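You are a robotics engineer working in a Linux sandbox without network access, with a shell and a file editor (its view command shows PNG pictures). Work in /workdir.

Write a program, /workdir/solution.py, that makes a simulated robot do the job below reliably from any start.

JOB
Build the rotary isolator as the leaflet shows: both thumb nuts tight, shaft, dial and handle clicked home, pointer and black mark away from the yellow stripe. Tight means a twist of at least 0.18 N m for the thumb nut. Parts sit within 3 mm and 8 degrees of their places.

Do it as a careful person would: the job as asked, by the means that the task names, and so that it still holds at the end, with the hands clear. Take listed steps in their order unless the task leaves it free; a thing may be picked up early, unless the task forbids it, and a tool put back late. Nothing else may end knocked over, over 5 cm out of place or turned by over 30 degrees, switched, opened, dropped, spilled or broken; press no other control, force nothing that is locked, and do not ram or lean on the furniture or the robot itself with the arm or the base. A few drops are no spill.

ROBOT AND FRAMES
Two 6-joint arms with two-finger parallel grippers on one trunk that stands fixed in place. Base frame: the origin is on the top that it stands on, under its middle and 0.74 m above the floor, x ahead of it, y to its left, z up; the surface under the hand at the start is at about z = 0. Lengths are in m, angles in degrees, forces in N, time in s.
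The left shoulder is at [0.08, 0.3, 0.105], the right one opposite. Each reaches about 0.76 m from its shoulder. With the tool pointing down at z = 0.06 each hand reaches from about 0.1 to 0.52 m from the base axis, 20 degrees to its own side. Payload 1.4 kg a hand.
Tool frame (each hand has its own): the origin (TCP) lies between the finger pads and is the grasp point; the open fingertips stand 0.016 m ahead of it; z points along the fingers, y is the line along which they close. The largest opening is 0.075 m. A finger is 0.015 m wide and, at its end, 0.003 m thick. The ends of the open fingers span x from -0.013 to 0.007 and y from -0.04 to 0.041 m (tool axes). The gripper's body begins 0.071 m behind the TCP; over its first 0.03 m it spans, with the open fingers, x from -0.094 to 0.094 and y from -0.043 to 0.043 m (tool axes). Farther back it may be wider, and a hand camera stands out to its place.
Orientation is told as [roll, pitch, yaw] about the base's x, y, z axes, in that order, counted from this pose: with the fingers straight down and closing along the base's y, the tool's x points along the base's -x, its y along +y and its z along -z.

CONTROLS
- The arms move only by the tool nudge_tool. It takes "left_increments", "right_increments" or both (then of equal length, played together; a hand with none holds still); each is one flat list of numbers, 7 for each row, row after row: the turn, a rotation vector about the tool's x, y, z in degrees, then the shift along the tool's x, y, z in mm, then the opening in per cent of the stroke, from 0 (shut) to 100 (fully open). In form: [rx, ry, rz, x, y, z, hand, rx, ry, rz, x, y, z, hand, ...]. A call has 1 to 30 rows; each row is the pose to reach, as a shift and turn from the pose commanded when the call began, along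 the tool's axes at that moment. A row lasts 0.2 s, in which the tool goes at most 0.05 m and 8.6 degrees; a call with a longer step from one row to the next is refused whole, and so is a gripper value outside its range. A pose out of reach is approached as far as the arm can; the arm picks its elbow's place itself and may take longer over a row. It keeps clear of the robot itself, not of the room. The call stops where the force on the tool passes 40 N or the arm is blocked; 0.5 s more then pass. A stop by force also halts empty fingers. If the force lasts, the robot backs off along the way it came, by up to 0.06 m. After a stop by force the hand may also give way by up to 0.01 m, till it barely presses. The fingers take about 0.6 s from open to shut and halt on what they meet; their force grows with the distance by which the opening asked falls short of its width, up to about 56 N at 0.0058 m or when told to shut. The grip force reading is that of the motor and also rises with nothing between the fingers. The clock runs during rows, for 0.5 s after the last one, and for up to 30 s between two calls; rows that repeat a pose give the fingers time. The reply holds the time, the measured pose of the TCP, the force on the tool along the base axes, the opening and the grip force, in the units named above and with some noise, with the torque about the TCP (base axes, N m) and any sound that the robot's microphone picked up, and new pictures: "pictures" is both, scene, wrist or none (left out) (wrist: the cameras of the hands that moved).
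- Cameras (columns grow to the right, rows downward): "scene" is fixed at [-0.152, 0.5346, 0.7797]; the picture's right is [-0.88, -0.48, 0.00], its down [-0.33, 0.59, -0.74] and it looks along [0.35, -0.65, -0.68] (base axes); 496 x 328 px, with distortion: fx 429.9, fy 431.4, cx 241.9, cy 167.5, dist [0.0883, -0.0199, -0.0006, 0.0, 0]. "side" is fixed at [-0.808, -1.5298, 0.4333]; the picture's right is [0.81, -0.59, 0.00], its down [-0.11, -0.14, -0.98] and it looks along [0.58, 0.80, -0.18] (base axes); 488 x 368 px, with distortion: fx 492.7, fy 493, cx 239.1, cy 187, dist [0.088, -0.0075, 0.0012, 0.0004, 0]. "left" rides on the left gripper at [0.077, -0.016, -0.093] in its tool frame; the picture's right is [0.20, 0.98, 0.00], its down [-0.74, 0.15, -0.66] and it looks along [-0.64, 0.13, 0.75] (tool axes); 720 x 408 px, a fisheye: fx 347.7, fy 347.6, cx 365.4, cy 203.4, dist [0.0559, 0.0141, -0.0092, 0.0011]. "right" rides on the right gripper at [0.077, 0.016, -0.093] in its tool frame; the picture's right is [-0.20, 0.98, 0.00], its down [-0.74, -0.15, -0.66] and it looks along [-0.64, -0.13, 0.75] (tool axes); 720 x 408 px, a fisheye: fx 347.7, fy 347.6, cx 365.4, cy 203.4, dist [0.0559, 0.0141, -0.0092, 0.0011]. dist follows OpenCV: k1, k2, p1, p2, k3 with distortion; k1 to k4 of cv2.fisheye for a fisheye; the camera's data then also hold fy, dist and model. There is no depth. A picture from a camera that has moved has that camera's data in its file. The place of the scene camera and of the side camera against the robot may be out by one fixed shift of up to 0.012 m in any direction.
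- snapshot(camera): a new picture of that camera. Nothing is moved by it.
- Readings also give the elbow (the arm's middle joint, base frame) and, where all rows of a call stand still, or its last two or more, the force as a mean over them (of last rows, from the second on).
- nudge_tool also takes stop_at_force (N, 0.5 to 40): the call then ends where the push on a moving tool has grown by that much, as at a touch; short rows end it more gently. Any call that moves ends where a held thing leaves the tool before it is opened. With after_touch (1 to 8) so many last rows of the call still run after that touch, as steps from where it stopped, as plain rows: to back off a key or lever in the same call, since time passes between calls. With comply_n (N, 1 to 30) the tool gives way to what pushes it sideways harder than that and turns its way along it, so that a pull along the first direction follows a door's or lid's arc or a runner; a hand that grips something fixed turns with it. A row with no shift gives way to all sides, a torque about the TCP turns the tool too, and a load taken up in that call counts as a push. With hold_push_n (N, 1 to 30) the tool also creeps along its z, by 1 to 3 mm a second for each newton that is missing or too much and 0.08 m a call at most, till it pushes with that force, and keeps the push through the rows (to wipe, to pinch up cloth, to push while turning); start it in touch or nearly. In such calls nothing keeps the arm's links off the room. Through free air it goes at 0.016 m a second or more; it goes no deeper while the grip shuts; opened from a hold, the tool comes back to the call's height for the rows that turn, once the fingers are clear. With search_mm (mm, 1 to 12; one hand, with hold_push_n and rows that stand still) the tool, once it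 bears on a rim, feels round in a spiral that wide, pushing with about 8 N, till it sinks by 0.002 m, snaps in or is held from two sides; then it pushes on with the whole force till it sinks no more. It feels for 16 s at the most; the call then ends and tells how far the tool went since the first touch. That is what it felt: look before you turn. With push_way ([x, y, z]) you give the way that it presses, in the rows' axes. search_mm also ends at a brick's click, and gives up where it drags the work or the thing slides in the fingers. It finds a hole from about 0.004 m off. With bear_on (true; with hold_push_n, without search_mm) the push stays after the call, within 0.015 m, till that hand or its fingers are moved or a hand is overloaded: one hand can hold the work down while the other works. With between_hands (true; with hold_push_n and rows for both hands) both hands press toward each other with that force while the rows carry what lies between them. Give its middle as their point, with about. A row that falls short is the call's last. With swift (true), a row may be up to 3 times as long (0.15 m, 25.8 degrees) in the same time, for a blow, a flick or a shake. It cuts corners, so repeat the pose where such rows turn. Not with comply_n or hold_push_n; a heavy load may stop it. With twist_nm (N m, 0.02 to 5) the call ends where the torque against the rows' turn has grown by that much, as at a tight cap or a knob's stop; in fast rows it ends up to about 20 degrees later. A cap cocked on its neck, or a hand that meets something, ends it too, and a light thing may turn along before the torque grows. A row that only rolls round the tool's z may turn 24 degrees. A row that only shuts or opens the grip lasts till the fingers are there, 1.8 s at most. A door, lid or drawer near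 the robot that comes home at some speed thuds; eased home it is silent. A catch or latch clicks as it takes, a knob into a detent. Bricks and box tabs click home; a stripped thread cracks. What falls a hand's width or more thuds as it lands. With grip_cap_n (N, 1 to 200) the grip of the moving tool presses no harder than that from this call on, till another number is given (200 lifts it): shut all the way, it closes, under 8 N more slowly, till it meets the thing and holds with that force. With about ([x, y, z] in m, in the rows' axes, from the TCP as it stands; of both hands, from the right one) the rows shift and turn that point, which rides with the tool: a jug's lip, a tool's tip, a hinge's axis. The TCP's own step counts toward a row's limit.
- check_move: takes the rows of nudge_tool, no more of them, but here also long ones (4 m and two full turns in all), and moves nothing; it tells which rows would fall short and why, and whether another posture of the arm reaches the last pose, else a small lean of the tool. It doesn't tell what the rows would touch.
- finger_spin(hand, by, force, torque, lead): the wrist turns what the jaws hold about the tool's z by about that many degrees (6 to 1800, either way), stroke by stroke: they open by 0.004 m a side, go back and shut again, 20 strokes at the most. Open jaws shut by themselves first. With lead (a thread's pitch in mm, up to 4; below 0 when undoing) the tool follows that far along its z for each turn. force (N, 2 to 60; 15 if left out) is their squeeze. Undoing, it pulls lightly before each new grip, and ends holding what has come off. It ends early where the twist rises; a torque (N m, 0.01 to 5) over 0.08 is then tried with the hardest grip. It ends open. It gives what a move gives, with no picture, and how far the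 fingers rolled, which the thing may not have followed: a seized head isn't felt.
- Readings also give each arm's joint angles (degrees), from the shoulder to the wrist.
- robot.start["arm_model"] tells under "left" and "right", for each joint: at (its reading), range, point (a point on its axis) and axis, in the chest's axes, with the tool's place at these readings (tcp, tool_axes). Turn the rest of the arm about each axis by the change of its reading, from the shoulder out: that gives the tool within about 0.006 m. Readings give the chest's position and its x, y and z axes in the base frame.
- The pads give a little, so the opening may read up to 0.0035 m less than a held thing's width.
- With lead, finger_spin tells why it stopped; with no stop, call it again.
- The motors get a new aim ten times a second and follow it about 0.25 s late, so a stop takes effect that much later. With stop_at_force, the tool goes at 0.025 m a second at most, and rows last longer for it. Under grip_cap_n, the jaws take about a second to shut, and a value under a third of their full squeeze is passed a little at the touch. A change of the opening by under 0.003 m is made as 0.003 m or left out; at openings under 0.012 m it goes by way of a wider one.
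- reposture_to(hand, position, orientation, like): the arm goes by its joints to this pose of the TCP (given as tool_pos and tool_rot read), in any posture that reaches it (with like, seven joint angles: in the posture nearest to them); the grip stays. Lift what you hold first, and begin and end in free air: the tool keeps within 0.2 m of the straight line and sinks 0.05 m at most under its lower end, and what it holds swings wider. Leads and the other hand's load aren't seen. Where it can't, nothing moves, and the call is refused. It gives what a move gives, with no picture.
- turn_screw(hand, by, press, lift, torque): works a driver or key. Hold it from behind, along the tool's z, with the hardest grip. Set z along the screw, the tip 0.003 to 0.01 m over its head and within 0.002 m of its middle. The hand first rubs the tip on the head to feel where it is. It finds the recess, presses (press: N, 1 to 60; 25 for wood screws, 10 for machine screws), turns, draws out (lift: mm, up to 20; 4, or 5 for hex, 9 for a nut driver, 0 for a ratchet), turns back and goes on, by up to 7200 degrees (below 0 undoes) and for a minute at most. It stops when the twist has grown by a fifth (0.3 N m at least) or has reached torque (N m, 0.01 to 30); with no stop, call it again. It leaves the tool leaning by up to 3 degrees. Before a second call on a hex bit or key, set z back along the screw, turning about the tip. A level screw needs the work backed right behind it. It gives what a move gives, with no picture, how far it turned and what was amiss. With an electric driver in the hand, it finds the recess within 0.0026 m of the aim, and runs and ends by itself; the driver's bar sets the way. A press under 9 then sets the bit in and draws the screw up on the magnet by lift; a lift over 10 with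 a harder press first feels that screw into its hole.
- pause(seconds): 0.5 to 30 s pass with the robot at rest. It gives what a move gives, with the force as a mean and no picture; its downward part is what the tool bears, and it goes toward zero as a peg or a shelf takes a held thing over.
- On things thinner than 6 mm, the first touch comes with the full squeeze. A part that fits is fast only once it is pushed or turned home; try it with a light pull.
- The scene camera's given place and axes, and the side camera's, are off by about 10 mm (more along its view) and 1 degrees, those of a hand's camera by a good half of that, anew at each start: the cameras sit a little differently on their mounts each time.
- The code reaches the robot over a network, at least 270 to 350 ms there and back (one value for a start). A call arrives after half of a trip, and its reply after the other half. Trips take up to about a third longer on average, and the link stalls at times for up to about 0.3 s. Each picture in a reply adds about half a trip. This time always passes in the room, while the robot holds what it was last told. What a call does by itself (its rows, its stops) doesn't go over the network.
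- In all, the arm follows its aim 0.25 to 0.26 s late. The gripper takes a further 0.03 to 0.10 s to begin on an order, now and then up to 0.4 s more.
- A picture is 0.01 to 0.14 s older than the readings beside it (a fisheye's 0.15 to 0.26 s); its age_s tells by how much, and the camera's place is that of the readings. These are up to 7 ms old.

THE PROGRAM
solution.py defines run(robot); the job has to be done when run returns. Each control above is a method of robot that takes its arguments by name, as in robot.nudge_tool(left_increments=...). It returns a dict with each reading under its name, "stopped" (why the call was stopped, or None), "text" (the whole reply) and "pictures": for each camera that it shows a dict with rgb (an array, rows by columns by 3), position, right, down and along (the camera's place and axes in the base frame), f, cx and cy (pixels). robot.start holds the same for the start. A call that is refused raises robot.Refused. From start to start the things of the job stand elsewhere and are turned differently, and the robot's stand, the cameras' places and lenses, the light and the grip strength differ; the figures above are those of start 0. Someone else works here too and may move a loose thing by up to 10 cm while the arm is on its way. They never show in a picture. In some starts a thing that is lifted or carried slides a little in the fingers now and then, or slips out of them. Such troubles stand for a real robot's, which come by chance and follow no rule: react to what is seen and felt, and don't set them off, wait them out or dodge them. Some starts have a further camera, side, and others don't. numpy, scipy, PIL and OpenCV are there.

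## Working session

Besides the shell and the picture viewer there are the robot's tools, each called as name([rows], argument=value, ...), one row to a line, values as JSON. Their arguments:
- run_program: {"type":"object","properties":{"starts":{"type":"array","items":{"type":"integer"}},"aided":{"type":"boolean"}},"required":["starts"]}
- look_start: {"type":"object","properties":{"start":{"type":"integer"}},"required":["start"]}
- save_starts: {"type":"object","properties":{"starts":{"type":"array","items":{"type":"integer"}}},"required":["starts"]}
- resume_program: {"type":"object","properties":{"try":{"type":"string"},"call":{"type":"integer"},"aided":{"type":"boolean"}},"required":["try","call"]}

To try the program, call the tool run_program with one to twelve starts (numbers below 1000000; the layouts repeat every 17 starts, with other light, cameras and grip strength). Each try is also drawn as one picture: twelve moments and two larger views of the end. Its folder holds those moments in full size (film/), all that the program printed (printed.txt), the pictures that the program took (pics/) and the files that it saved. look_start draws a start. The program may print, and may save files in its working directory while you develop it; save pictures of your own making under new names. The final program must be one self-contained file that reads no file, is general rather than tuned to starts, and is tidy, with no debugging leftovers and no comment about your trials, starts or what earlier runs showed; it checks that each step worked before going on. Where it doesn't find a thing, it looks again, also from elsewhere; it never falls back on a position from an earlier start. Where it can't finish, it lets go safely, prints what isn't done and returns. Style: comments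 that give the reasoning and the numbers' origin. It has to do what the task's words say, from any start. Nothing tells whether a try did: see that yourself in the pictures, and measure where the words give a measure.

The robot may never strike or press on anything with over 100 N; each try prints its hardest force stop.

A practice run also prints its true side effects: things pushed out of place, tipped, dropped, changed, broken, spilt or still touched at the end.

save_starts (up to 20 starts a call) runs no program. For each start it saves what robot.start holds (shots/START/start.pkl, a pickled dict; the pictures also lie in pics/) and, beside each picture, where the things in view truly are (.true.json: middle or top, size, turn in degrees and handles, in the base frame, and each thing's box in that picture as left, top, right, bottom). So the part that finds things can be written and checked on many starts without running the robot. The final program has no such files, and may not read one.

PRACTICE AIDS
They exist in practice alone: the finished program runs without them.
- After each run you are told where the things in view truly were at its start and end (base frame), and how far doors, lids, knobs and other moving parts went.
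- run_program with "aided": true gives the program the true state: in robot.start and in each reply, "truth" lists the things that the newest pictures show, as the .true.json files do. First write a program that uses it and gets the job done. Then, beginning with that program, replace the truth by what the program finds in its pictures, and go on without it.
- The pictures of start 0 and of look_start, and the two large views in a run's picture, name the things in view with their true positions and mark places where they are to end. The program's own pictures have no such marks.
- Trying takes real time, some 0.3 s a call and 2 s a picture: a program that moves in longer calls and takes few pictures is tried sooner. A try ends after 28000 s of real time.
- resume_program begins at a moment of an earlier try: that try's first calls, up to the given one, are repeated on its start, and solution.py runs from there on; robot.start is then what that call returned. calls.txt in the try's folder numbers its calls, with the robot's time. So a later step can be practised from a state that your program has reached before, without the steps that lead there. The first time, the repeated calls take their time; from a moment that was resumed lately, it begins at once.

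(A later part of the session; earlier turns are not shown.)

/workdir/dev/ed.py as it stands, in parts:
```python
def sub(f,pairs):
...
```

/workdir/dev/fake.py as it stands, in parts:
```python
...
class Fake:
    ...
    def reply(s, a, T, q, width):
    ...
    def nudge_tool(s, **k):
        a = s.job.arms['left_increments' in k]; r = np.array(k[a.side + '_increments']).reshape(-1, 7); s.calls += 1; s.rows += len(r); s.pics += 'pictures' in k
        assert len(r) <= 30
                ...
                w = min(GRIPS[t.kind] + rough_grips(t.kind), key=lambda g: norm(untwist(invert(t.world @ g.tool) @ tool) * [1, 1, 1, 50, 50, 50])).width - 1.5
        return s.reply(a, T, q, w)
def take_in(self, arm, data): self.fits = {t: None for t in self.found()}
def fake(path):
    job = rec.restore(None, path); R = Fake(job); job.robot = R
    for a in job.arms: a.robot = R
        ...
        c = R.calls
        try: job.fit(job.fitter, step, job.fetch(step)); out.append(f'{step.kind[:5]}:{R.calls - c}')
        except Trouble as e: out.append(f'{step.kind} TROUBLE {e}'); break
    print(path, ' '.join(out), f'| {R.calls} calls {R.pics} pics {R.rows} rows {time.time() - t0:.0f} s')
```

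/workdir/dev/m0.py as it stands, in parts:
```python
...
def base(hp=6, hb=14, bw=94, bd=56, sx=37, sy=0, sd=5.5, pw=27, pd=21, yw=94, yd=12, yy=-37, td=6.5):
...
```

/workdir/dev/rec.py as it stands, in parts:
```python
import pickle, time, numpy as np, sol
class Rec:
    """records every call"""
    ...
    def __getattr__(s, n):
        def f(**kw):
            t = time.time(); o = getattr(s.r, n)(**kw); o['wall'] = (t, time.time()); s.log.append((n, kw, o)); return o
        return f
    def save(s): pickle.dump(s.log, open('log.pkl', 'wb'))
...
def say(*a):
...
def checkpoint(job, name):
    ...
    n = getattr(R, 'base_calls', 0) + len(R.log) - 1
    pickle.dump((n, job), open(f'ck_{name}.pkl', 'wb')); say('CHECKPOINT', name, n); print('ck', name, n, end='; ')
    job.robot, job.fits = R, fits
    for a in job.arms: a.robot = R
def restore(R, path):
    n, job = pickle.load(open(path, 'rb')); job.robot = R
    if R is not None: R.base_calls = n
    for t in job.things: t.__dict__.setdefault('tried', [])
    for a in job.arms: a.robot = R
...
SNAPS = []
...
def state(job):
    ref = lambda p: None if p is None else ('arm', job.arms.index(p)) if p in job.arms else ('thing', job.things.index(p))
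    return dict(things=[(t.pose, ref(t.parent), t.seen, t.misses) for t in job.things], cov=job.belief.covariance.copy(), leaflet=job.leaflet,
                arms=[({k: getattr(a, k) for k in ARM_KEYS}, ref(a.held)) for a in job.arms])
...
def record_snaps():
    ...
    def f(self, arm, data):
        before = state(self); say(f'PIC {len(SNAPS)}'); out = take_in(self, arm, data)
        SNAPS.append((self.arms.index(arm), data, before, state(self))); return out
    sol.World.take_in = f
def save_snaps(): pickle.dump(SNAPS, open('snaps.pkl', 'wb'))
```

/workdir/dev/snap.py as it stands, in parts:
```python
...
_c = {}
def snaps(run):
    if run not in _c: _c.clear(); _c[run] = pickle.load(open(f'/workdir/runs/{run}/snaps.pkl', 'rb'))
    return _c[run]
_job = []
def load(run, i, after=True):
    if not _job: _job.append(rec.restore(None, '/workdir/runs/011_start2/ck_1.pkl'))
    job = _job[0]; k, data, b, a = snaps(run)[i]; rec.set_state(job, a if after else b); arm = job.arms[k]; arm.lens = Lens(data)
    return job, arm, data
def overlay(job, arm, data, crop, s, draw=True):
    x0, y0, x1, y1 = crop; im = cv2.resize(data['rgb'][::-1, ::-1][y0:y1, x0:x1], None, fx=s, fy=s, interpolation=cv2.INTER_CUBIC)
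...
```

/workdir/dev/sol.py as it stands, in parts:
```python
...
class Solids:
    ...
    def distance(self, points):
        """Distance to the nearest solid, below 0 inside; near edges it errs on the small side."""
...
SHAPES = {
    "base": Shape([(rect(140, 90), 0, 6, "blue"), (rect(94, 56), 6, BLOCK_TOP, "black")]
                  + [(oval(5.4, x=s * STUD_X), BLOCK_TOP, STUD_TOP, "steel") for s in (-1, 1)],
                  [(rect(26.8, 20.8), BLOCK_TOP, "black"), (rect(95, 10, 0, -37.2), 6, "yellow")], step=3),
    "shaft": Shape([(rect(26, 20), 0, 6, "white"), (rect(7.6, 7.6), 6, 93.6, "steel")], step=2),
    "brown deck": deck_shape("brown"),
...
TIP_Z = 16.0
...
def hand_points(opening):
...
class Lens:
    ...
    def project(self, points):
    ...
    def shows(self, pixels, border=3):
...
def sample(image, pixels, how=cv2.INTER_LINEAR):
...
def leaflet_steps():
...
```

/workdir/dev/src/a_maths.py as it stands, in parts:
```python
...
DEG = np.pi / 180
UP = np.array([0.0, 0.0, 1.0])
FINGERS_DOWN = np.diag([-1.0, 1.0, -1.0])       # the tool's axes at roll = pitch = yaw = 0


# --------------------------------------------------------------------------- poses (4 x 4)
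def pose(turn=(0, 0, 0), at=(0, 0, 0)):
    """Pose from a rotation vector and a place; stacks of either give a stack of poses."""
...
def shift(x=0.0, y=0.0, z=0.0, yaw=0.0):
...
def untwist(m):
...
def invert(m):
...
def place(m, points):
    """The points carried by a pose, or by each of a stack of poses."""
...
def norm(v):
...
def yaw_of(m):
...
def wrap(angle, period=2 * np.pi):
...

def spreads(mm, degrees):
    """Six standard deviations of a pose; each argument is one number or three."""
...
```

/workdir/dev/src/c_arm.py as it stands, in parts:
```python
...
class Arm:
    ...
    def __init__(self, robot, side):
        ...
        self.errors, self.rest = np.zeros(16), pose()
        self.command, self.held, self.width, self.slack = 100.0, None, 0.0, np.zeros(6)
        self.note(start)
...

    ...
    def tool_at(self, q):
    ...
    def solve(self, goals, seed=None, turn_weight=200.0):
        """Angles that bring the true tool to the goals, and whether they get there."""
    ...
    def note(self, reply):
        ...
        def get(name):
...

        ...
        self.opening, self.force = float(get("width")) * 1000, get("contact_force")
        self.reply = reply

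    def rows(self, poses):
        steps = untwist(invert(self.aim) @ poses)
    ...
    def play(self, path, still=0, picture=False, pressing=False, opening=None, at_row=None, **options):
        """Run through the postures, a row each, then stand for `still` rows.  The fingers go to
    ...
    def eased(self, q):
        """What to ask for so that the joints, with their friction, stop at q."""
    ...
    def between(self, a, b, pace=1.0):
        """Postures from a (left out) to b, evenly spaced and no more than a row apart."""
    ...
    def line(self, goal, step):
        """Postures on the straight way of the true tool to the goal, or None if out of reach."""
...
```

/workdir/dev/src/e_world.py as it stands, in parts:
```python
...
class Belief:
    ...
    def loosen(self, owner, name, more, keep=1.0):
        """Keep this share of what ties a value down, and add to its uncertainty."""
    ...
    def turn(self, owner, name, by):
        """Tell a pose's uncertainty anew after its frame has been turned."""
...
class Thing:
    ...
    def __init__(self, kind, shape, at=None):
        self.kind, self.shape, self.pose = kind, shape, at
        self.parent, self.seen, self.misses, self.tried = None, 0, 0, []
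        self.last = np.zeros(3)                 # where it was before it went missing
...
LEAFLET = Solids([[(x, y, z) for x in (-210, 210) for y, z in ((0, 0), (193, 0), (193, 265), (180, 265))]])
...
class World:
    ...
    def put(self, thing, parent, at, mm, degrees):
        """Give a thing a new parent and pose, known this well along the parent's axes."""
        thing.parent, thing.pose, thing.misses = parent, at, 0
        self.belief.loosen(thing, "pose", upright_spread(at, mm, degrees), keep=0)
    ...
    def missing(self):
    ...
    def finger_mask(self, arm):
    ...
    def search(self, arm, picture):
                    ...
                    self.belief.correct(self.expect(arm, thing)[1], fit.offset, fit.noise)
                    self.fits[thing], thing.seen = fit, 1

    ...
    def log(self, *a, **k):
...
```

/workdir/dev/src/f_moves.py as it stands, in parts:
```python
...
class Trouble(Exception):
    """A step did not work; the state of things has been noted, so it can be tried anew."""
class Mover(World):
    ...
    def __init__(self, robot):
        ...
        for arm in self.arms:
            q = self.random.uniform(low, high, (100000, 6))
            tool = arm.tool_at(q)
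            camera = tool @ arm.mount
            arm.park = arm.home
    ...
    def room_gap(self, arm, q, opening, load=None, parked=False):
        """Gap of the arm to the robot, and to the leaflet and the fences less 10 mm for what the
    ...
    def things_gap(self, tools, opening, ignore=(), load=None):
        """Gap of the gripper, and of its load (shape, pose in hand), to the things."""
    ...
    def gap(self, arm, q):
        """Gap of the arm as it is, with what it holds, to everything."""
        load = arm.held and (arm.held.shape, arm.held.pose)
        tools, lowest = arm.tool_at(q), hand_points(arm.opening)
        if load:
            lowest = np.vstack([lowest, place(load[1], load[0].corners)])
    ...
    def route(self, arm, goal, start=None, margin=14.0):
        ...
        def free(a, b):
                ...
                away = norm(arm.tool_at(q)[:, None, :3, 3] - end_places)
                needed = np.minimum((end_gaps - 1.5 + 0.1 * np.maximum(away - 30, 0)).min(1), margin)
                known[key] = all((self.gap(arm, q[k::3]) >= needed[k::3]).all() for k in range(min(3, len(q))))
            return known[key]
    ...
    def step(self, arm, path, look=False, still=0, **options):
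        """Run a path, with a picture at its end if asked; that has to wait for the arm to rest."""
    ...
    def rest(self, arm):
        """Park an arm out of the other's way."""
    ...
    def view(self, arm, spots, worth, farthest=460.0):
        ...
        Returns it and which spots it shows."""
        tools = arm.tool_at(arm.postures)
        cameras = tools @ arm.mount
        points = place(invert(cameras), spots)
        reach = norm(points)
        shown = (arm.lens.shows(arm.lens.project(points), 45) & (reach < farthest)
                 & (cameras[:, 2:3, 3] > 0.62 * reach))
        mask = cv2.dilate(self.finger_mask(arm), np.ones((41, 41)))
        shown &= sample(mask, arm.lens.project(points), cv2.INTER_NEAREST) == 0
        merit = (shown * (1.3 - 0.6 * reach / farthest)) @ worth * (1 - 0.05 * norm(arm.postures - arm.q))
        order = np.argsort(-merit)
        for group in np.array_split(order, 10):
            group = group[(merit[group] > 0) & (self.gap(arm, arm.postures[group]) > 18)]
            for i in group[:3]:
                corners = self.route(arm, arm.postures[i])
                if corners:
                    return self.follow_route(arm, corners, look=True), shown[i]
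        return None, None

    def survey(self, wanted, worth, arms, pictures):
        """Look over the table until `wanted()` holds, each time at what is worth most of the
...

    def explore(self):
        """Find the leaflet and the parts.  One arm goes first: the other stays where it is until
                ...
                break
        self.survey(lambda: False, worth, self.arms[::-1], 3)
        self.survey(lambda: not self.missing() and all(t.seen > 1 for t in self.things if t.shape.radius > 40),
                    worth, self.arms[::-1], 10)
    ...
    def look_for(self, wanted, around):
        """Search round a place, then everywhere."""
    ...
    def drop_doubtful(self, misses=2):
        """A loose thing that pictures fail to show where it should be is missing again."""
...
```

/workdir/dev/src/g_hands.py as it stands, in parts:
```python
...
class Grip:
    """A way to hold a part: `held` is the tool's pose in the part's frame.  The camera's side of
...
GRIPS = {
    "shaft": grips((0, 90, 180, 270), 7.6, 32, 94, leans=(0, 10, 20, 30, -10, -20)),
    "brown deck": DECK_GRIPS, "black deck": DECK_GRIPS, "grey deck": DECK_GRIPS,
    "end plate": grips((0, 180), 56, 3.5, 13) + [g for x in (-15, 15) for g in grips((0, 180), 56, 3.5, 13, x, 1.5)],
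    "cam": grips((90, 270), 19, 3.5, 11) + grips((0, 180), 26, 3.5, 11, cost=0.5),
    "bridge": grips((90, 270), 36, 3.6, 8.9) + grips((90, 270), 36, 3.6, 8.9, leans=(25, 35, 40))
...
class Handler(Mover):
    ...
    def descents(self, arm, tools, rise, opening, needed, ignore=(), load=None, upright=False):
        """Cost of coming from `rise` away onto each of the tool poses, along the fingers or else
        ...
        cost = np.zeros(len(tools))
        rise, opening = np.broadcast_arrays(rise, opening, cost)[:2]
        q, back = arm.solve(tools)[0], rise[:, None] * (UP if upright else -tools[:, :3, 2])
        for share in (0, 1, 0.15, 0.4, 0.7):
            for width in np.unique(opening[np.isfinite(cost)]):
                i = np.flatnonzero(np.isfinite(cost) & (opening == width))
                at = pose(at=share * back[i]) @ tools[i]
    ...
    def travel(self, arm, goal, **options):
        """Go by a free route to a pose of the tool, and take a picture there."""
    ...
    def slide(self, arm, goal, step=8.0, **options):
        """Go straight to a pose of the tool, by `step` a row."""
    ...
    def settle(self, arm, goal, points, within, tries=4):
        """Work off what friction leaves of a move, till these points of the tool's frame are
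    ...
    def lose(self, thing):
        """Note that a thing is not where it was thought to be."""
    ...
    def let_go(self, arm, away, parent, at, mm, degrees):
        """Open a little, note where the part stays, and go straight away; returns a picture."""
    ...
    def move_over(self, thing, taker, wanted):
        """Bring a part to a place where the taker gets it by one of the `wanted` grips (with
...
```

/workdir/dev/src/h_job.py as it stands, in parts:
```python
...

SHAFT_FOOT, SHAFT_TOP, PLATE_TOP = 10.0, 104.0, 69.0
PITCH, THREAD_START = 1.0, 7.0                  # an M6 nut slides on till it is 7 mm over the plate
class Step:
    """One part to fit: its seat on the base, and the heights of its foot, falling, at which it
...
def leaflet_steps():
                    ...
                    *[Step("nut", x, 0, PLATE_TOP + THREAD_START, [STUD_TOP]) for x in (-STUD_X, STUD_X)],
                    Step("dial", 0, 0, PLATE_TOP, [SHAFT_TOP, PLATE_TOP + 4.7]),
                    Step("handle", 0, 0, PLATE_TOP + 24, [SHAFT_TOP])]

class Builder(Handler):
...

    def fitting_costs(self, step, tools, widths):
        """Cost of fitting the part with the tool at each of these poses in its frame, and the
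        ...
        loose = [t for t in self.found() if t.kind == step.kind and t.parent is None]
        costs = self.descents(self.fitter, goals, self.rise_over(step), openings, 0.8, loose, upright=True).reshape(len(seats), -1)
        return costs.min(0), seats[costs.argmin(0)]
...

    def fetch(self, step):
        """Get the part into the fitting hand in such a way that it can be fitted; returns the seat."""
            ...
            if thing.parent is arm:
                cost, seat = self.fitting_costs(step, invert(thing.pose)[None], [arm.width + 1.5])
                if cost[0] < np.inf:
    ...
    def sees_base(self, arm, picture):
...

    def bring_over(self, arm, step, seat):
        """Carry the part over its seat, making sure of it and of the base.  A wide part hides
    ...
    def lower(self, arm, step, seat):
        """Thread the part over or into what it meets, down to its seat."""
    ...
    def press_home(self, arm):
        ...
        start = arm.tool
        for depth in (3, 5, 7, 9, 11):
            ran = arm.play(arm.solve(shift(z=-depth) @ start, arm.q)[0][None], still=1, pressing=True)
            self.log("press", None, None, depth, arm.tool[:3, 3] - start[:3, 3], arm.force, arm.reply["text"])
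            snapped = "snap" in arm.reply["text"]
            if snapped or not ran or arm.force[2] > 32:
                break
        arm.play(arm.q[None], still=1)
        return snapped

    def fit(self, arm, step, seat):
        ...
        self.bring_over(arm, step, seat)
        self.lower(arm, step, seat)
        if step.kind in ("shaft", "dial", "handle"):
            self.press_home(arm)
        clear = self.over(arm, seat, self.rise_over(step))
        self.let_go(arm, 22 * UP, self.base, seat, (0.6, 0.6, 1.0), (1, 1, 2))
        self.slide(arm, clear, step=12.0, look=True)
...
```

View /workdir/v/a.png

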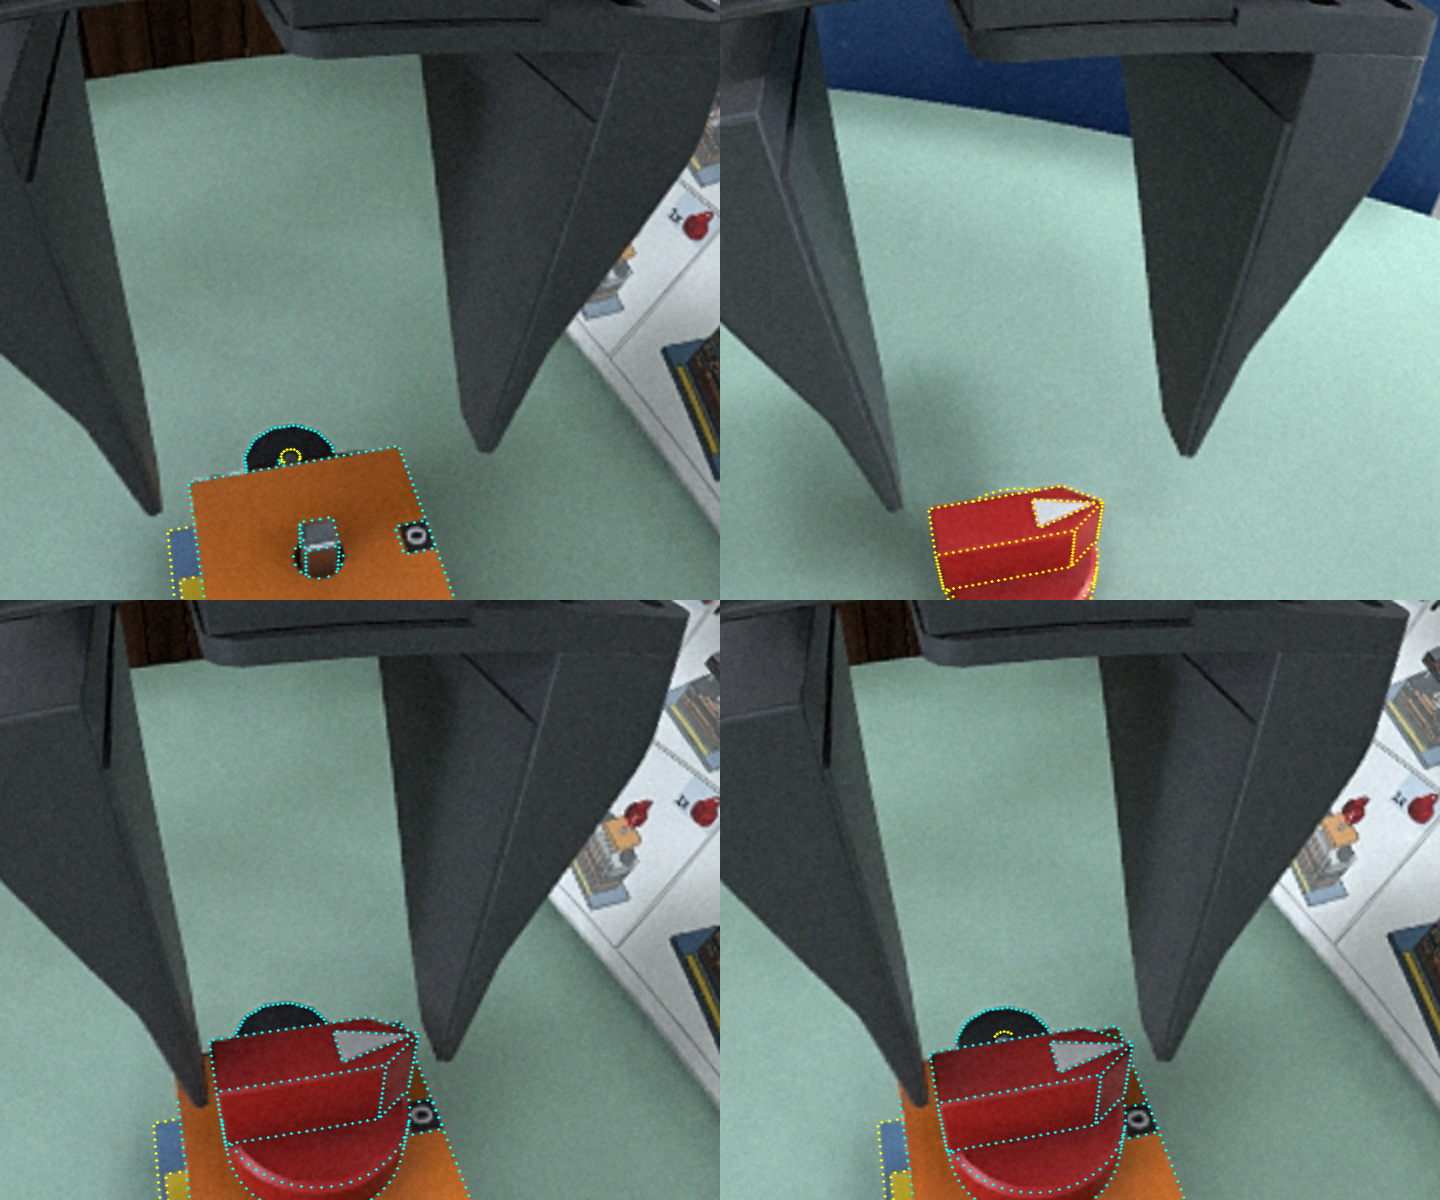

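```bash
cd /workdir/dev; cat > src/i_nuts.py <<'EOF'


# --------------------------------------------------------------------------- thumb nuts

SPIN_GRIP = Grip(0, 0, 0, 25.2, 7, 13, 0)
SPIN_OPENING = 38.0
# The twist rises by about 0.01 N m a degree once a nut is down.  0.18 is asked for, and the
# fingers slip at about 0.43, so the last twist aims between the two.
SNUG_NM, TIGHT_NM = 0.14, 0.27


class Tightener(Builder):
    """Runs the thumb nuts down.  The robot's own finger_spin goes by the readings, and as the
    last joint's axis lies 43 mm beside the fingers, these then truly stray by some 4 mm in a
    quarter turn.  So the strokes are made here, with the arm's errors taken out."""

    def spin_poses(self, nut, yaws, lower=0.0):
        yaws = np.atleast_1d(yaws)
        at = pose(np.outer(yaws, UP), nut.pose[:3, 3] - np.outer(lower + 0 * yaws, UP))
        return self.base.world @ at @ SPIN_GRIP.held

    def free_stroke(self, arm, nut):
        """First and last turn of the longest clockwise stroke in which the fingers' wedges pass
        the shaft, even with the nut right down."""
        yaws = -np.arange(0, 720, 5) * DEG
        tools = self.spin_poses(nut, yaws, nut.pose[2, 3] - PLATE_TOP)
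        free = np.isfinite(self.descents(arm, tools, 36, SPIN_OPENING, 1.2, [nut], upright=True))
        free[1:] &= norm(np.diff(arm.solve(tools)[0], axis=0)) < 20 * DEG
        runs = [list(run) for ok, run in itertools.groupby(range(len(yaws)), free.__getitem__) if ok]
        run = max(runs, key=len, default=[])
        if len(run) < 10:
            raise Trouble("the hand has no room to turn the nut")
        spare = max(len(run) - 41, 2) // 2
        return yaws[run[spare]], yaws[run[-1 - spare]]

    def turned_since(self, arm, yaw):
        """How far the hand has turned clockwise from this turn; a stroke is under 270 degrees."""
        now = yaw_of(invert(self.base.world) @ arm.tool @ invert(SPIN_GRIP.held))
        return wrap(yaw - now - np.pi * 0.75) + np.pi * 0.75

    def come_round(self, arm, nut, yaw):
        """Bring the open fingers down round the nut, correcting just before their tips pass its top."""
        tips = np.array([[0, s * SPIN_OPENING / 2, TIP_Z] for s in (1, -1)])
        self.find_base(arm, self.travel(arm, self.spin_poses(nut, yaw, -30)[0], opening=SPIN_OPENING))
        self.slide(arm, self.spin_poses(nut, yaw, -13)[0], still=1)
        self.settle(arm, self.spin_poses(nut, yaw, -11)[0], tips, 1.2, tries=2)
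        self.slide(arm, self.spin_poses(nut, yaw)[0], step=3.0, still=1, stop_at_force=14)

    def stroke(self, arm, nut, first, last, step, press, twist_nm):
        """Grip the nut and turn it, bearing down by `press` millimetres (3 N each) so that the
        thread takes and the loose base keeps still.  Returns whether the twist was reached."""
        start = self.spin_poses(nut, first)[0]
        if norm(start[:3, 3] - arm.tool[:3, 3]) > 7:
            raise Trouble("the fingers are not round the nut")
        self.step(arm, arm.between(arm.q, arm.eased(arm.solve(start, arm.q)[0])), still=1, opening=0.0)
        if abs(arm.opening - SPIN_GRIP.width + 0.7) > 2.6:
            raise Trouble("the fingers did not close on the nut")
        yaws = np.linspace(first, last, int((first - last) / step) + 2)[1:]
        path = arm.solve(self.spin_poses(nut, yaws, press + (first - yaws) * PITCH / (2 * np.pi)))[0]
        ran = arm.play(path, still=1, pressing=True, swift=True, twist_nm=twist_nm)
        turned = self.turned_since(arm, first)
        self.log("stroke", None, None, turned / DEG, step / DEG, arm.opening, arm.force, np.array(arm.reply[arm.side + "_moment"]), str(arm.reply["stopped"])[28:50])
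        height = max(nut.pose[2, 3] - turned * PITCH / (2 * np.pi), PLATE_TOP)
        self.put(nut, self.base, shift(*nut.pose[:2, 3], height, yaw_of(nut.pose) - turned), (0.1, 0.1, 0.4), (0.3, 0.3, 8))
        if not ran and "torque" not in arm.reply["stopped"]:
            raise Trouble(f"the {arm.side} arm was stopped: {arm.reply['stopped']}")
        return not ran

    def swing_back(self, arm, nut, first):
        """Open, go back to a stroke's first turn, and see where the base has been pushed to."""
        turned = self.turned_since(arm, first)
        yaws = np.linspace(first - turned, first, int(abs(turned) / (19 * DEG)) + 2)[1:]
        self.belief.loosen(self.base, "pose", np.diag(spreads((1.5, 1.5, 0), (0, 0, 1.5)) ** 2))
        path = np.vstack([arm.q, arm.q, arm.solve(self.spin_poses(nut, yaws))[0]])
        self.find_base(arm, self.step(arm, path, look=True, opening=SPIN_OPENING, at_row=1, swift=True))
        self.log("back", None, None, nut in self.fits, nut.pose[:3, 3], untwist(invert(self.spin_poses(nut, first)[0]) @ arm.tool)[:3],
                 self.base.pose[:2, 3], yaw_of(self.base.pose) / DEG)

    def tighten(self, arm, nut):
        """Run a nut down, swiftly but for its last turn, and then twist it tight slowly."""
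        first, last = self.free_stroke(arm, nut)
        self.log("free", None, None, first / DEG, (first - last) / DEG)
        self.come_round(arm, nut, first)
        snug = False
        for _ in range(int(1.5 * THREAD_START / PITCH * 2 * np.pi / (first - last)) + 3):
            near = nut.pose[2, 3] < PLATE_TOP + 1.2 * PITCH
            if not snug:
                snug = self.stroke(arm, nut, first, last, (10 if near else 21) * DEG, 3, SNUG_NM)
            elif self.stroke(arm, nut, first, max(last, first - 60 * DEG), 2.5 * DEG, 5, TIGHT_NM):
                break
            else:
                snug = False
            self.swing_back(arm, nut, first)
        else:
            raise Trouble("the nut does not get tight")
        self.step(arm, arm.q[None], still=2, opening=SPIN_OPENING)
        self.belief.loosen(nut, "pose", np.diag(spreads((0, 0, 1), 0) ** 2))
        self.slide(arm, shift(z=30) @ arm.tool, look=True)
        self.log("tight", None, None, nut in self.fits, nut.pose[:3, 3])
        if nut.pose[2, 3] > PLATE_TOP + 2.5:
            raise Trouble("the nut is tight before it is down")
        self.put(nut, self.base, shift(*nut.pose[:2, 3], PLATE_TOP, yaw_of(nut.pose)), 0.2, (0.3, 0.3, 5))
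EOF
cat > src/j_run.py <<'EOF'


# --------------------------------------------------------------------------- the run

class Job(Tightener):
    """Takes the leaflet's steps in order and tries a step anew after a mishap."""

    ATTEMPTS = 6

    def retreat(self, arm):
        """Let go of whatever is fixed, and rise straight till the hand and its load are clear."""
        if arm.held is None and arm.command == 0:
            arm.play(arm.q[None], still=3, opening=arm.opening + 10)
        if arm.held is not None and arm.opening < arm.width - 3:
            self.lose(arm.held)
        tools = pose(at=np.outer(np.arange(0, 140, 10), UP)) @ arm.tool
        gaps = self.things_gap(tools, arm.opening, (), arm.held and (arm.held.shape, arm.held.pose))
        for tool in tools[np.argmax(gaps >= min(8, gaps.max())):0:-1]:
            path = arm.line(tool, 6.0)
            if path is not None and self.room_gap(arm, path, arm.opening).min() > -3:
                arm.play(path, still=1)
                break

    def carry_out(self, step):
        for attempt in range(self.ATTEMPTS):
            try:
                self.log("STEP", None, None, step.kind, attempt)
                if attempt:
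                    for arm in self.arms:
                        self.retreat(arm)
                if step.thing is None:
                    self.take_stock()
                    self.fit(self.fitter, step, self.fetch(step))
                if step.kind == "nut":
                    self.tighten(self.fitter, step.thing)
                return
            except (Trouble, self.robot.Refused) as trouble:
                print(f"{step.kind}: {trouble}"[:160])
                self.log("TROUBLE", None, None, str(trouble))
        raise Trouble(f"the {step.kind} could not be fitted")

    def wind_up(self):
        """Put down whatever is still held, and take the hands away."""
        for arm in self.arms:
            try:
                self.retreat(arm)
                if arm.held is not None:
                    self.move_over(arm.held, arm, {GRIPS[arm.held.kind][0]: 0.0})
                self.rest(arm)
            except (Trouble, self.robot.Refused) as trouble:
                print(f"The {arm.side} hand is not put away: {trouble}")


def run(robot):
    job = Job(robot)
    to_do = list(job.steps)
    try:
        job.explore()
        while to_do:
            job.carry_out(to_do[0])
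            to_do.pop(0)
    except (Trouble, robot.Refused) as trouble:
        print(f"Stopped, because {trouble}. Not done: {', '.join(step.kind for step in to_do)}.")
    job.wind_up()
    if not to_do:
        print("The isolator is built.")
EOF
python - <<'EOF'
from ed import *
sub('h_job.py', [
("SHAFT_FOOT, SHAFT_TOP, PLATE_TOP = 10.0, 104.0, 69.0", "SHAFT_FOOT, SHAFT_TOP, PLATE_TOP, DIAL_FOOT = 10.0, 104.0, 69.0, 70.5"),
('''Step("dial", 0, 0, PLATE_TOP, [SHAFT_TOP, PLATE_TOP + 4.7]),
                    Step("handle", 0, 0, PLATE_TOP + 24, [SHAFT_TOP])]''',
 '''Step("dial", 0, 0, DIAL_FOOT, [SHAFT_TOP]),
                    Step("handle", 0, 0, DIAL_FOOT + 24, [SHAFT_TOP])]'''),
("def fitting_costs(self, step, tools, widths):", "def fitting_costs(self, step, tools, widths, needed=0.8):"),
("openings, 0.8, loose, upright=True)", "openings, needed, loose, upright=True)"),
("[arm.width + 1.5])", "[arm.width + 1.5], needed=-0.7)"),
('''    def fetch(self, step):''', '''    def take_stock(self):
        """Look for loose things that are no longer where they were: they may now be in the way."""
        self.drop_doubtful()
        for thing in self.missing():
            if thing.pose is None and not thing.sought:
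                thing.sought = True
                self.look_for(lambda: thing.pose is not None, thing.last)
        if self.base.pose is None:
            raise Trouble("the base is nowhere to be seen")

    def fetch(self, step):'''),
('''    def bring_over(self''', '''    def find_base(self, arm, picture):
        if not self.sees_base(arm, picture):
            raise Trouble("the base can't be made out")

    def bring_over(self'''),
('''            snapped = "snap" in arm.reply["text"]
            if snapped or not ran or arm.force[2] > 32:
                break
        arm.play(arm.q[None], still=1)
        return snapped
''', '''            if "snap" in arm.heard or not ran or arm.force[2] > 32:
                break
        arm.play(arm.q[None], still=1)
        if "snap" not in arm.heard:
            raise Trouble(f"the {arm.held.kind} does not click home")
'''),
("for depth in (3, 5, 7, 9, 11):", "for depth in (4, 7, 9, 11, 13, 15):"),
('''        self.lower(arm, step, seat)
        if step.kind''', '''        arm.heard = ""
        self.lower(arm, step, seat)
        if step.kind'''),
('''        self.let_go(arm, 22 * UP''', '''        step.thing = thing
        self.let_go(arm, 22 * UP'''),
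])
sub('c_arm.py', [
("        self.command, self.held, self.width, self.slack = 100.0, None, 0.0, np.zeros(6)", "        self.command, self.held, self.width, self.slack, self.heard = 100.0, None, 0.0, np.zeros(6), \"\""),
("        self.reply = reply\n", "        self.reply = reply\n        self.heard += \" \".join(line for line in reply.get(\"text\", \"\").splitlines() if \"heard\" in line)\n"),
])
sub('e_world.py', [
("self.parent, self.seen, self.misses, self.tried = None, 0, 0, []", "self.parent, self.seen, self.misses, self.tried, self.sought = None, 0, 0, [], False"),
("thing.parent, thing.pose, thing.misses = parent, at, 0", "thing.parent, thing.pose, thing.misses = parent, at, 0"),
("self.fits[thing], thing.seen = fit, 1", "self.fits[thing], thing.seen, thing.sought = fit, 1, False"),
])
sub('f_moves.py', [
('''            q = self.random.uniform(low, high, (100000, 6))
            tool = arm.tool_at(q)
''', '''            q = self.random.uniform(low, high, (100000, 6))
            tool = in_lots(arm.tool_at, q, 5000)
'''),
('''        """Gap of the arm as it is, with what it holds, to everything."""
''', '''        """Gap of the arm as it is, with what it holds, to everything."""
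        if len(q) > LOT:
            return in_lots(lambda some: self.gap(arm, some), q)
'''),
('''                needed = np.minimum((end_gaps - 1.5 + 0.1 * np.maximum(away - 30, 0)).min(1), margin)
''', '''                needed = end_gaps - 1.5 + 0.1 * np.maximum(away - 30, 0) + np.clip(-end_gaps, 0, 0.4 * away)
                needed = np.minimum(needed.min(1), margin)
'''),
('''        tools = arm.tool_at(arm.postures)
        cameras = tools @ arm.mount
        points = place(invert(cameras), spots)
        reach = norm(points)
        shown = (arm.lens.shows(arm.lens.project(points), 45) & (reach < farthest)
                 & (cameras[:, 2:3, 3] > 0.62 * reach))
        mask = cv2.dilate(self.finger_mask(arm), np.ones((41, 41)))
        shown &= sample(mask, arm.lens.project(points), cv2.INTER_NEAREST) == 0
        merit = (shown * (1.3 - 0.6 * reach / farthest)) @ worth * (1 - 0.05 * norm(arm.postures - arm.q))
''', '''        mask = cv2.dilate(self.finger_mask(arm), np.ones((41, 41)))

        def sharpness(q):
            cameras = arm.tool_at(q) @ arm.mount
            points = place(invert(cameras), spots)
            pixels, reach = arm.lens.project(points), norm(points)
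            shown = arm.lens.shows(pixels, 45) & (reach < farthest) & (cameras[:, 2:3, 3] > 0.62 * reach)
            return (shown & (sample(mask, pixels, cv2.INTER_NEAREST) == 0)) * (1.3 - 0.6 * reach / farthest)

        merit = in_lots(lambda q: sharpness(q) @ worth, arm.postures) * (1 - 0.05 * norm(arm.postures - arm.q))
'''),
("look=True), shown[i]", "look=True), sharpness(arm.postures[i:i + 1])[0] > 0"),
('''        self.survey(lambda: False, worth, self.arms[::-1], 3)
''', '''        self.leave_leaflet(self.arms[1])
        self.survey(lambda: False, worth, self.arms[::-1], 3)
'''),
('''    def explore(self):''', '''    def leave_leaflet(self, arm):
        """A hand may start under the leaflet's sloping board.  It then first draws out along the
        board without turning, as any other move could catch it."""
        if self.leaflet is None:
            return
        way = self.leaflet[:3, 0] * np.sign((invert(self.leaflet) @ arm.tool)[0, 3])
        tools = pose(at=np.outer(np.arange(0, 160, 10), way)) @ arm.tool
        gaps = LEAFLET.distance(place(invert(self.leaflet) @ tools, hand_points(arm.opening))).min(1)
        self.log("leave", None, None, gaps)
        for tool in tools[np.argmax(gaps > 45):0:-1] if gaps[0] < 30 else []:
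            path = arm.line(tool, 10.0)
            if path is not None:
                self.step(arm, path, still=1)
                break

    def explore(self):'''),
])
sub('g_hands.py', [
('''        rise, opening = np.broadcast_arrays(rise, opening, cost)[:2]
''', '''        rise, opening = np.broadcast_arrays(rise, opening, cost)[:2]
        if len(tools) > LOT:
            return in_lots(lambda i: self.descents(arm, tools[i], rise[i], opening[i], needed, ignore, load, upright),
                           np.arange(len(tools)))
'''),
])
sub('a_maths.py', [
('''def spreads(mm''', '''def in_lots(function, stack, size=LOT):
    """A function of a long stack, worked out lot by lot to spare memory."""
    return np.concatenate([function(stack[i:i + size]) for i in range(0, len(stack), size)])


def spreads(mm'''),
('''pitch = yaw = 0
''', '''pitch = yaw = 0
LOT = 250                                       # poses that are worked on at once
'''),
])
EOF
bash build.sh
python - <<'EOF'
import re
s=open('/workdir/dev/rec.py').read()
s=s.replace("""o['wall'] = (t, time.time()); s.log.append((n, kw, o)); return o""","""s.log.append((n, kw, {**o, 'pictures': None, 'wall': (t, time.time())}))
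            h = [l for l in o['text'].split('\\n') if l.startswith(('heard', 'stopped'))]
            if h: say('CALL', s.base_calls + len(s.log) - 1, o.get('clock'), ' | '.join(h)[:140])
            return o""")
s=s.replace("""        SNAPS.append((self.arms.index(arm), data, before, state(self))); return out""","""        os.makedirs('snaps', exist_ok=True); d = dict(data); d['rgb'] = cv2.imencode('.png', data['rgb'])[1]
        pickle.dump((self.arms.index(arm), d, before, state(self)), open(f'snaps/{len(SNAPS)}.pkl', 'wb')); SNAPS.append(0); return out""")
s=s.replace("say(f'PIC {len(SNAPS)}')","say(f'PIC {len(SNAPS)} call {self.robot.base_calls + len(self.robot.log) - 1}')")
s=s.replace("def save_snaps(): pickle.dump(SNAPS, open('snaps.pkl', 'wb'))\n","")
s=s.replace("import pickle, time,","import cv2, pickle, time,")
s=s.replace("; print('ck', name, n, end='; ')","")
s=s.replace("pickle.dump((n, job), open(f'ck_{name}.pkl', 'wb'))","g, job.glimpses = job.glimpses, []; pickle.dump((n, job), open(f'ck_{name}.pkl', 'wb')); job.glimpses = g")
s=s.replace("t.__dict__.setdefault('tried', [])","t.__dict__.setdefault('tried', []); t.__dict__.setdefault('sought', False)")
s=s.replace("    for a in job.arms: a.robot = R\n    return job","    for a in job.arms: a.robot = R; a.heard = ''\n    return job")
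open('/workdir/dev/rec.py','w').write(s)
EOF
ls -la ../runs/026_start2/ | head -20; du -sh ../runs; df -h /workdir | tail -1; free -m; ls ../runs/026_start2/pics | head -3; ls ../runs/026_start2/pics | wc -l
```

```text
total 148124
drwxr-xr-x  4 agent agent     4096 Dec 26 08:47 .
drwxr-xr-x 37 agent agent     4096 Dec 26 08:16 ..
-rw-r--r--  1 agent agent    16937 Jan  1  1970 calls.txt
-rw-r--r--  1 agent agent  8545078 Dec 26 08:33 ck_12.pkl
-rw-r--r--  1 agent agent  8545083 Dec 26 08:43 ck_13.pkl
-rw-r--r--  1 agent agent  8545085 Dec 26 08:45 ck_14.pkl
-rw-r--r--  1 agent agent  8545087 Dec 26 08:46 ck_15.pkl
-rw-r--r--  1 agent agent  8545075 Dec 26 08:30 ck_z0.pkl
-rw-r--r--  1 agent agent  8545084 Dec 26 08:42 ck_z1.pkl
-rw-r--r--  1 agent agent    54996 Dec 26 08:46 dev.txt
drwxr-xr-x  2 agent agent     4096 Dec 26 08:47 film
-rw-r--r--  1 agent agent  1477028 Jan  1  1970 film.png
-rw-r--r--  1 agent agent  2078939 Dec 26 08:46 log.pkl
drwxr-xr-x  2 agent agent    12288 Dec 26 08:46 pics
-rw-r--r--  1 agent agent       66 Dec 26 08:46 printed.txt
-rw-r--r--  1 agent agent 96713049 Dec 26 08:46 snaps.pkl
-rw-r--r--  1 agent agent       68 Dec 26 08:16 solution.py
1.6G	../runs
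/dev/vda        252G  3.1G   79G   4% /
               total        used        free      shared  buff/cache   available
Mem:            3984         299        3693          13         214        3685
Swap:              0           0           0
531_right.json
531_right.png
532_right.json
288
```

```bash
cd /workdir/dev; python - <<'EOF'
s=open('rec.py').read()
s=s.replace("os.makedirs('snaps', exist_ok=True); d = dict(data)","d = dict(data)")
s=s.replace("pickle.dump((self.arms.index(arm), d, before, state(self)), open(f'snaps/{len(SNAPS)}.pkl', 'wb')); SNAPS.append(0); return out",
"""with open('snaps.pkl', 'ab') as f: pickle.dump((self.arms.index(arm), d, before, state(self)), f)
        SNAPS.append(0); return out""")
s=s.replace("cov=job.belief.covariance.copy()","cov=job.belief.covariance.astype(np.float64)")
open('rec.py','w').write(s)
s=open('snap.py').read()
s=s.replace("""    if run not in _c: _c.clear(); _c[run] = pickle.load(open(f'/workdir/runs/{run}/snaps.pkl', 'rb'))
""","""    if run not in _c:
        _c.clear(); out = []; f = open(f'/workdir/runs/{run}/snaps.pkl', 'rb')
        while True:
            try: out.append(pickle.load(f))
            except EOFError: break
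        _c[run] = out[0] if isinstance(out[0], list) else out
""")
s=s.replace("k, data, b, a = snaps(run)[i]; ","k, data, b, a = snaps(run)[i]\n    if data['rgb'].ndim < 3: data = {**data, 'rgb': cv2.imdecode(data['rgb'], 1)}\n    ")
open('snap.py','w').write(s)
EOF
cat > drive.py <<'EOF'
"""development driver: optional resume from a checkpoint, optional last step"""
import json, traceback, resource, time, rec
from sol import *
def run(robot):
    cfg = json.load(open('/workdir/dev/cfg.json')); R = rec.Rec(robot); rec.record_snaps(); t0 = time.time()
    job = None
    try:
        if cfg.get('ck'):
            job = rec.restore(R, '/workdir/runs/' + cfg['ck']); job.__class__ = Job
            for new, old in zip(leaflet_steps(), job.steps): old.__dict__.update({k: v for k, v in new.__dict__.items() if k != 'thing'})
            for t in job.things: t.shape = SHAPES[t.kind]
        else:
            job = Job(R); job.explore(); job.done = 0; rec.checkpoint(job, 'e')
            if job.missing() or job.leaflet is None: print('missing', [t.kind for t in job.missing()], job.leaflet is None)
        if cfg.get('exp'):
            import exps; getattr(exps, cfg['exp'])(job, R)
        else:
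            for step in job.steps[job.done:cfg.get('until', 99)]:
                job.carry_out(step); job.done += 1; rec.checkpoint(job, f'{job.done}')
    except Trouble as e: print('STOP', e)
    except Exception: print(traceback.format_exc()[-700:])
    try:
        if job and not cfg.get('exp'): job.wind_up()
    except Exception: print(traceback.format_exc()[-700:])
    R.save(); print('done', getattr(job, 'done', None), 'cpu', round(time.process_time()), 'wall', round(time.time() - t0), 'MB', resource.getrusage(0).ru_maxrss >> 10)
EOF
python - <<'EOF'
s=open('/workdir/dev/fake.py').read()
s=s.replace("    job = rec.restore(None, path); R = Fake(job); job.robot = R","    job = rec.restore(None, path); job.__class__ = Job; R = Fake(job); job.robot = R")
s=s.replace("        return s.reply(a, T, q, w)","""        out = s.reply(a, T, q, w)
        if 'twist_nm' in k and min(t.pose[2, 3] for t in s.job.things if t.kind == 'nut' and t.parent is s.job.base and norm(t.middle - a.tool[:3, 3]) < 30) < PLATE_TOP + 0.01: out['stopped'] = 'torque'
        return out""")
s=s.replace("try: job.fit(job.fitter, step, job.fetch(step)); out","try: job.carry_out(step); out")
s=s.replace("    print(path,","    job.wind_up(); import resource\n    print(resource.getrusage(0).ru_maxrss >> 10, 'MB', path,")
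open('/workdir/dev/fake.py','w').write(s)
EOF
(python fake.py 025_start1/ck_e.pkl 025_start13/ck_e.pkl & python fake.py 025_start15/ck_e.pkl 010_start2/ck_e.pkl; wait)
```

```text
160 MB 025_start1/ck_e.pkl shaft:21 brown:23 cam:18 bridg:39 black:23 cam:18 bridg:17 grey :23 cam:18 bridg:17 end p:24 nut:86 nut:75 dial:20 handl:19 | 443 calls 161 pics 2866 rows 34 s
shaft: the base is nowhere to be seen
shaft: the base is nowhere to be seen
shaft: the base is nowhere to be seen
shaft: the base is nowhere to be seen
shaft: the base is nowhere to be seen
shaft: the base is nowhere to be seen
160 MB 025_start13/ck_e.pkl shaft TROUBLE the shaft could not be fitted | 74 calls 48 pics 1200 rows 18 s
shaft: the shaft is nowhere to be seen
shaft: the shaft is nowhere to be seen
shaft: the shaft is nowhere to be seen
shaft: the shaft is nowhere to be seen
shaft: the shaft is nowhere to be seen
shaft: the shaft is nowhere to be seen
132 MB 025_start15/ck_e.pkl shaft TROUBLE the shaft could not be fitted | 156 calls 112 pics 2115 rows 43 s
169 MB 010_start2/ck_e.pkl shaft:20 brown:23 cam:29 bridg:17 black:23 cam:18 bridg:17 grey :36 cam:18 bridg:17 end p:23 nut:72 nut:94 dial:20 handl:19 | 448 calls 162 pics 2968 rows 32 s
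```

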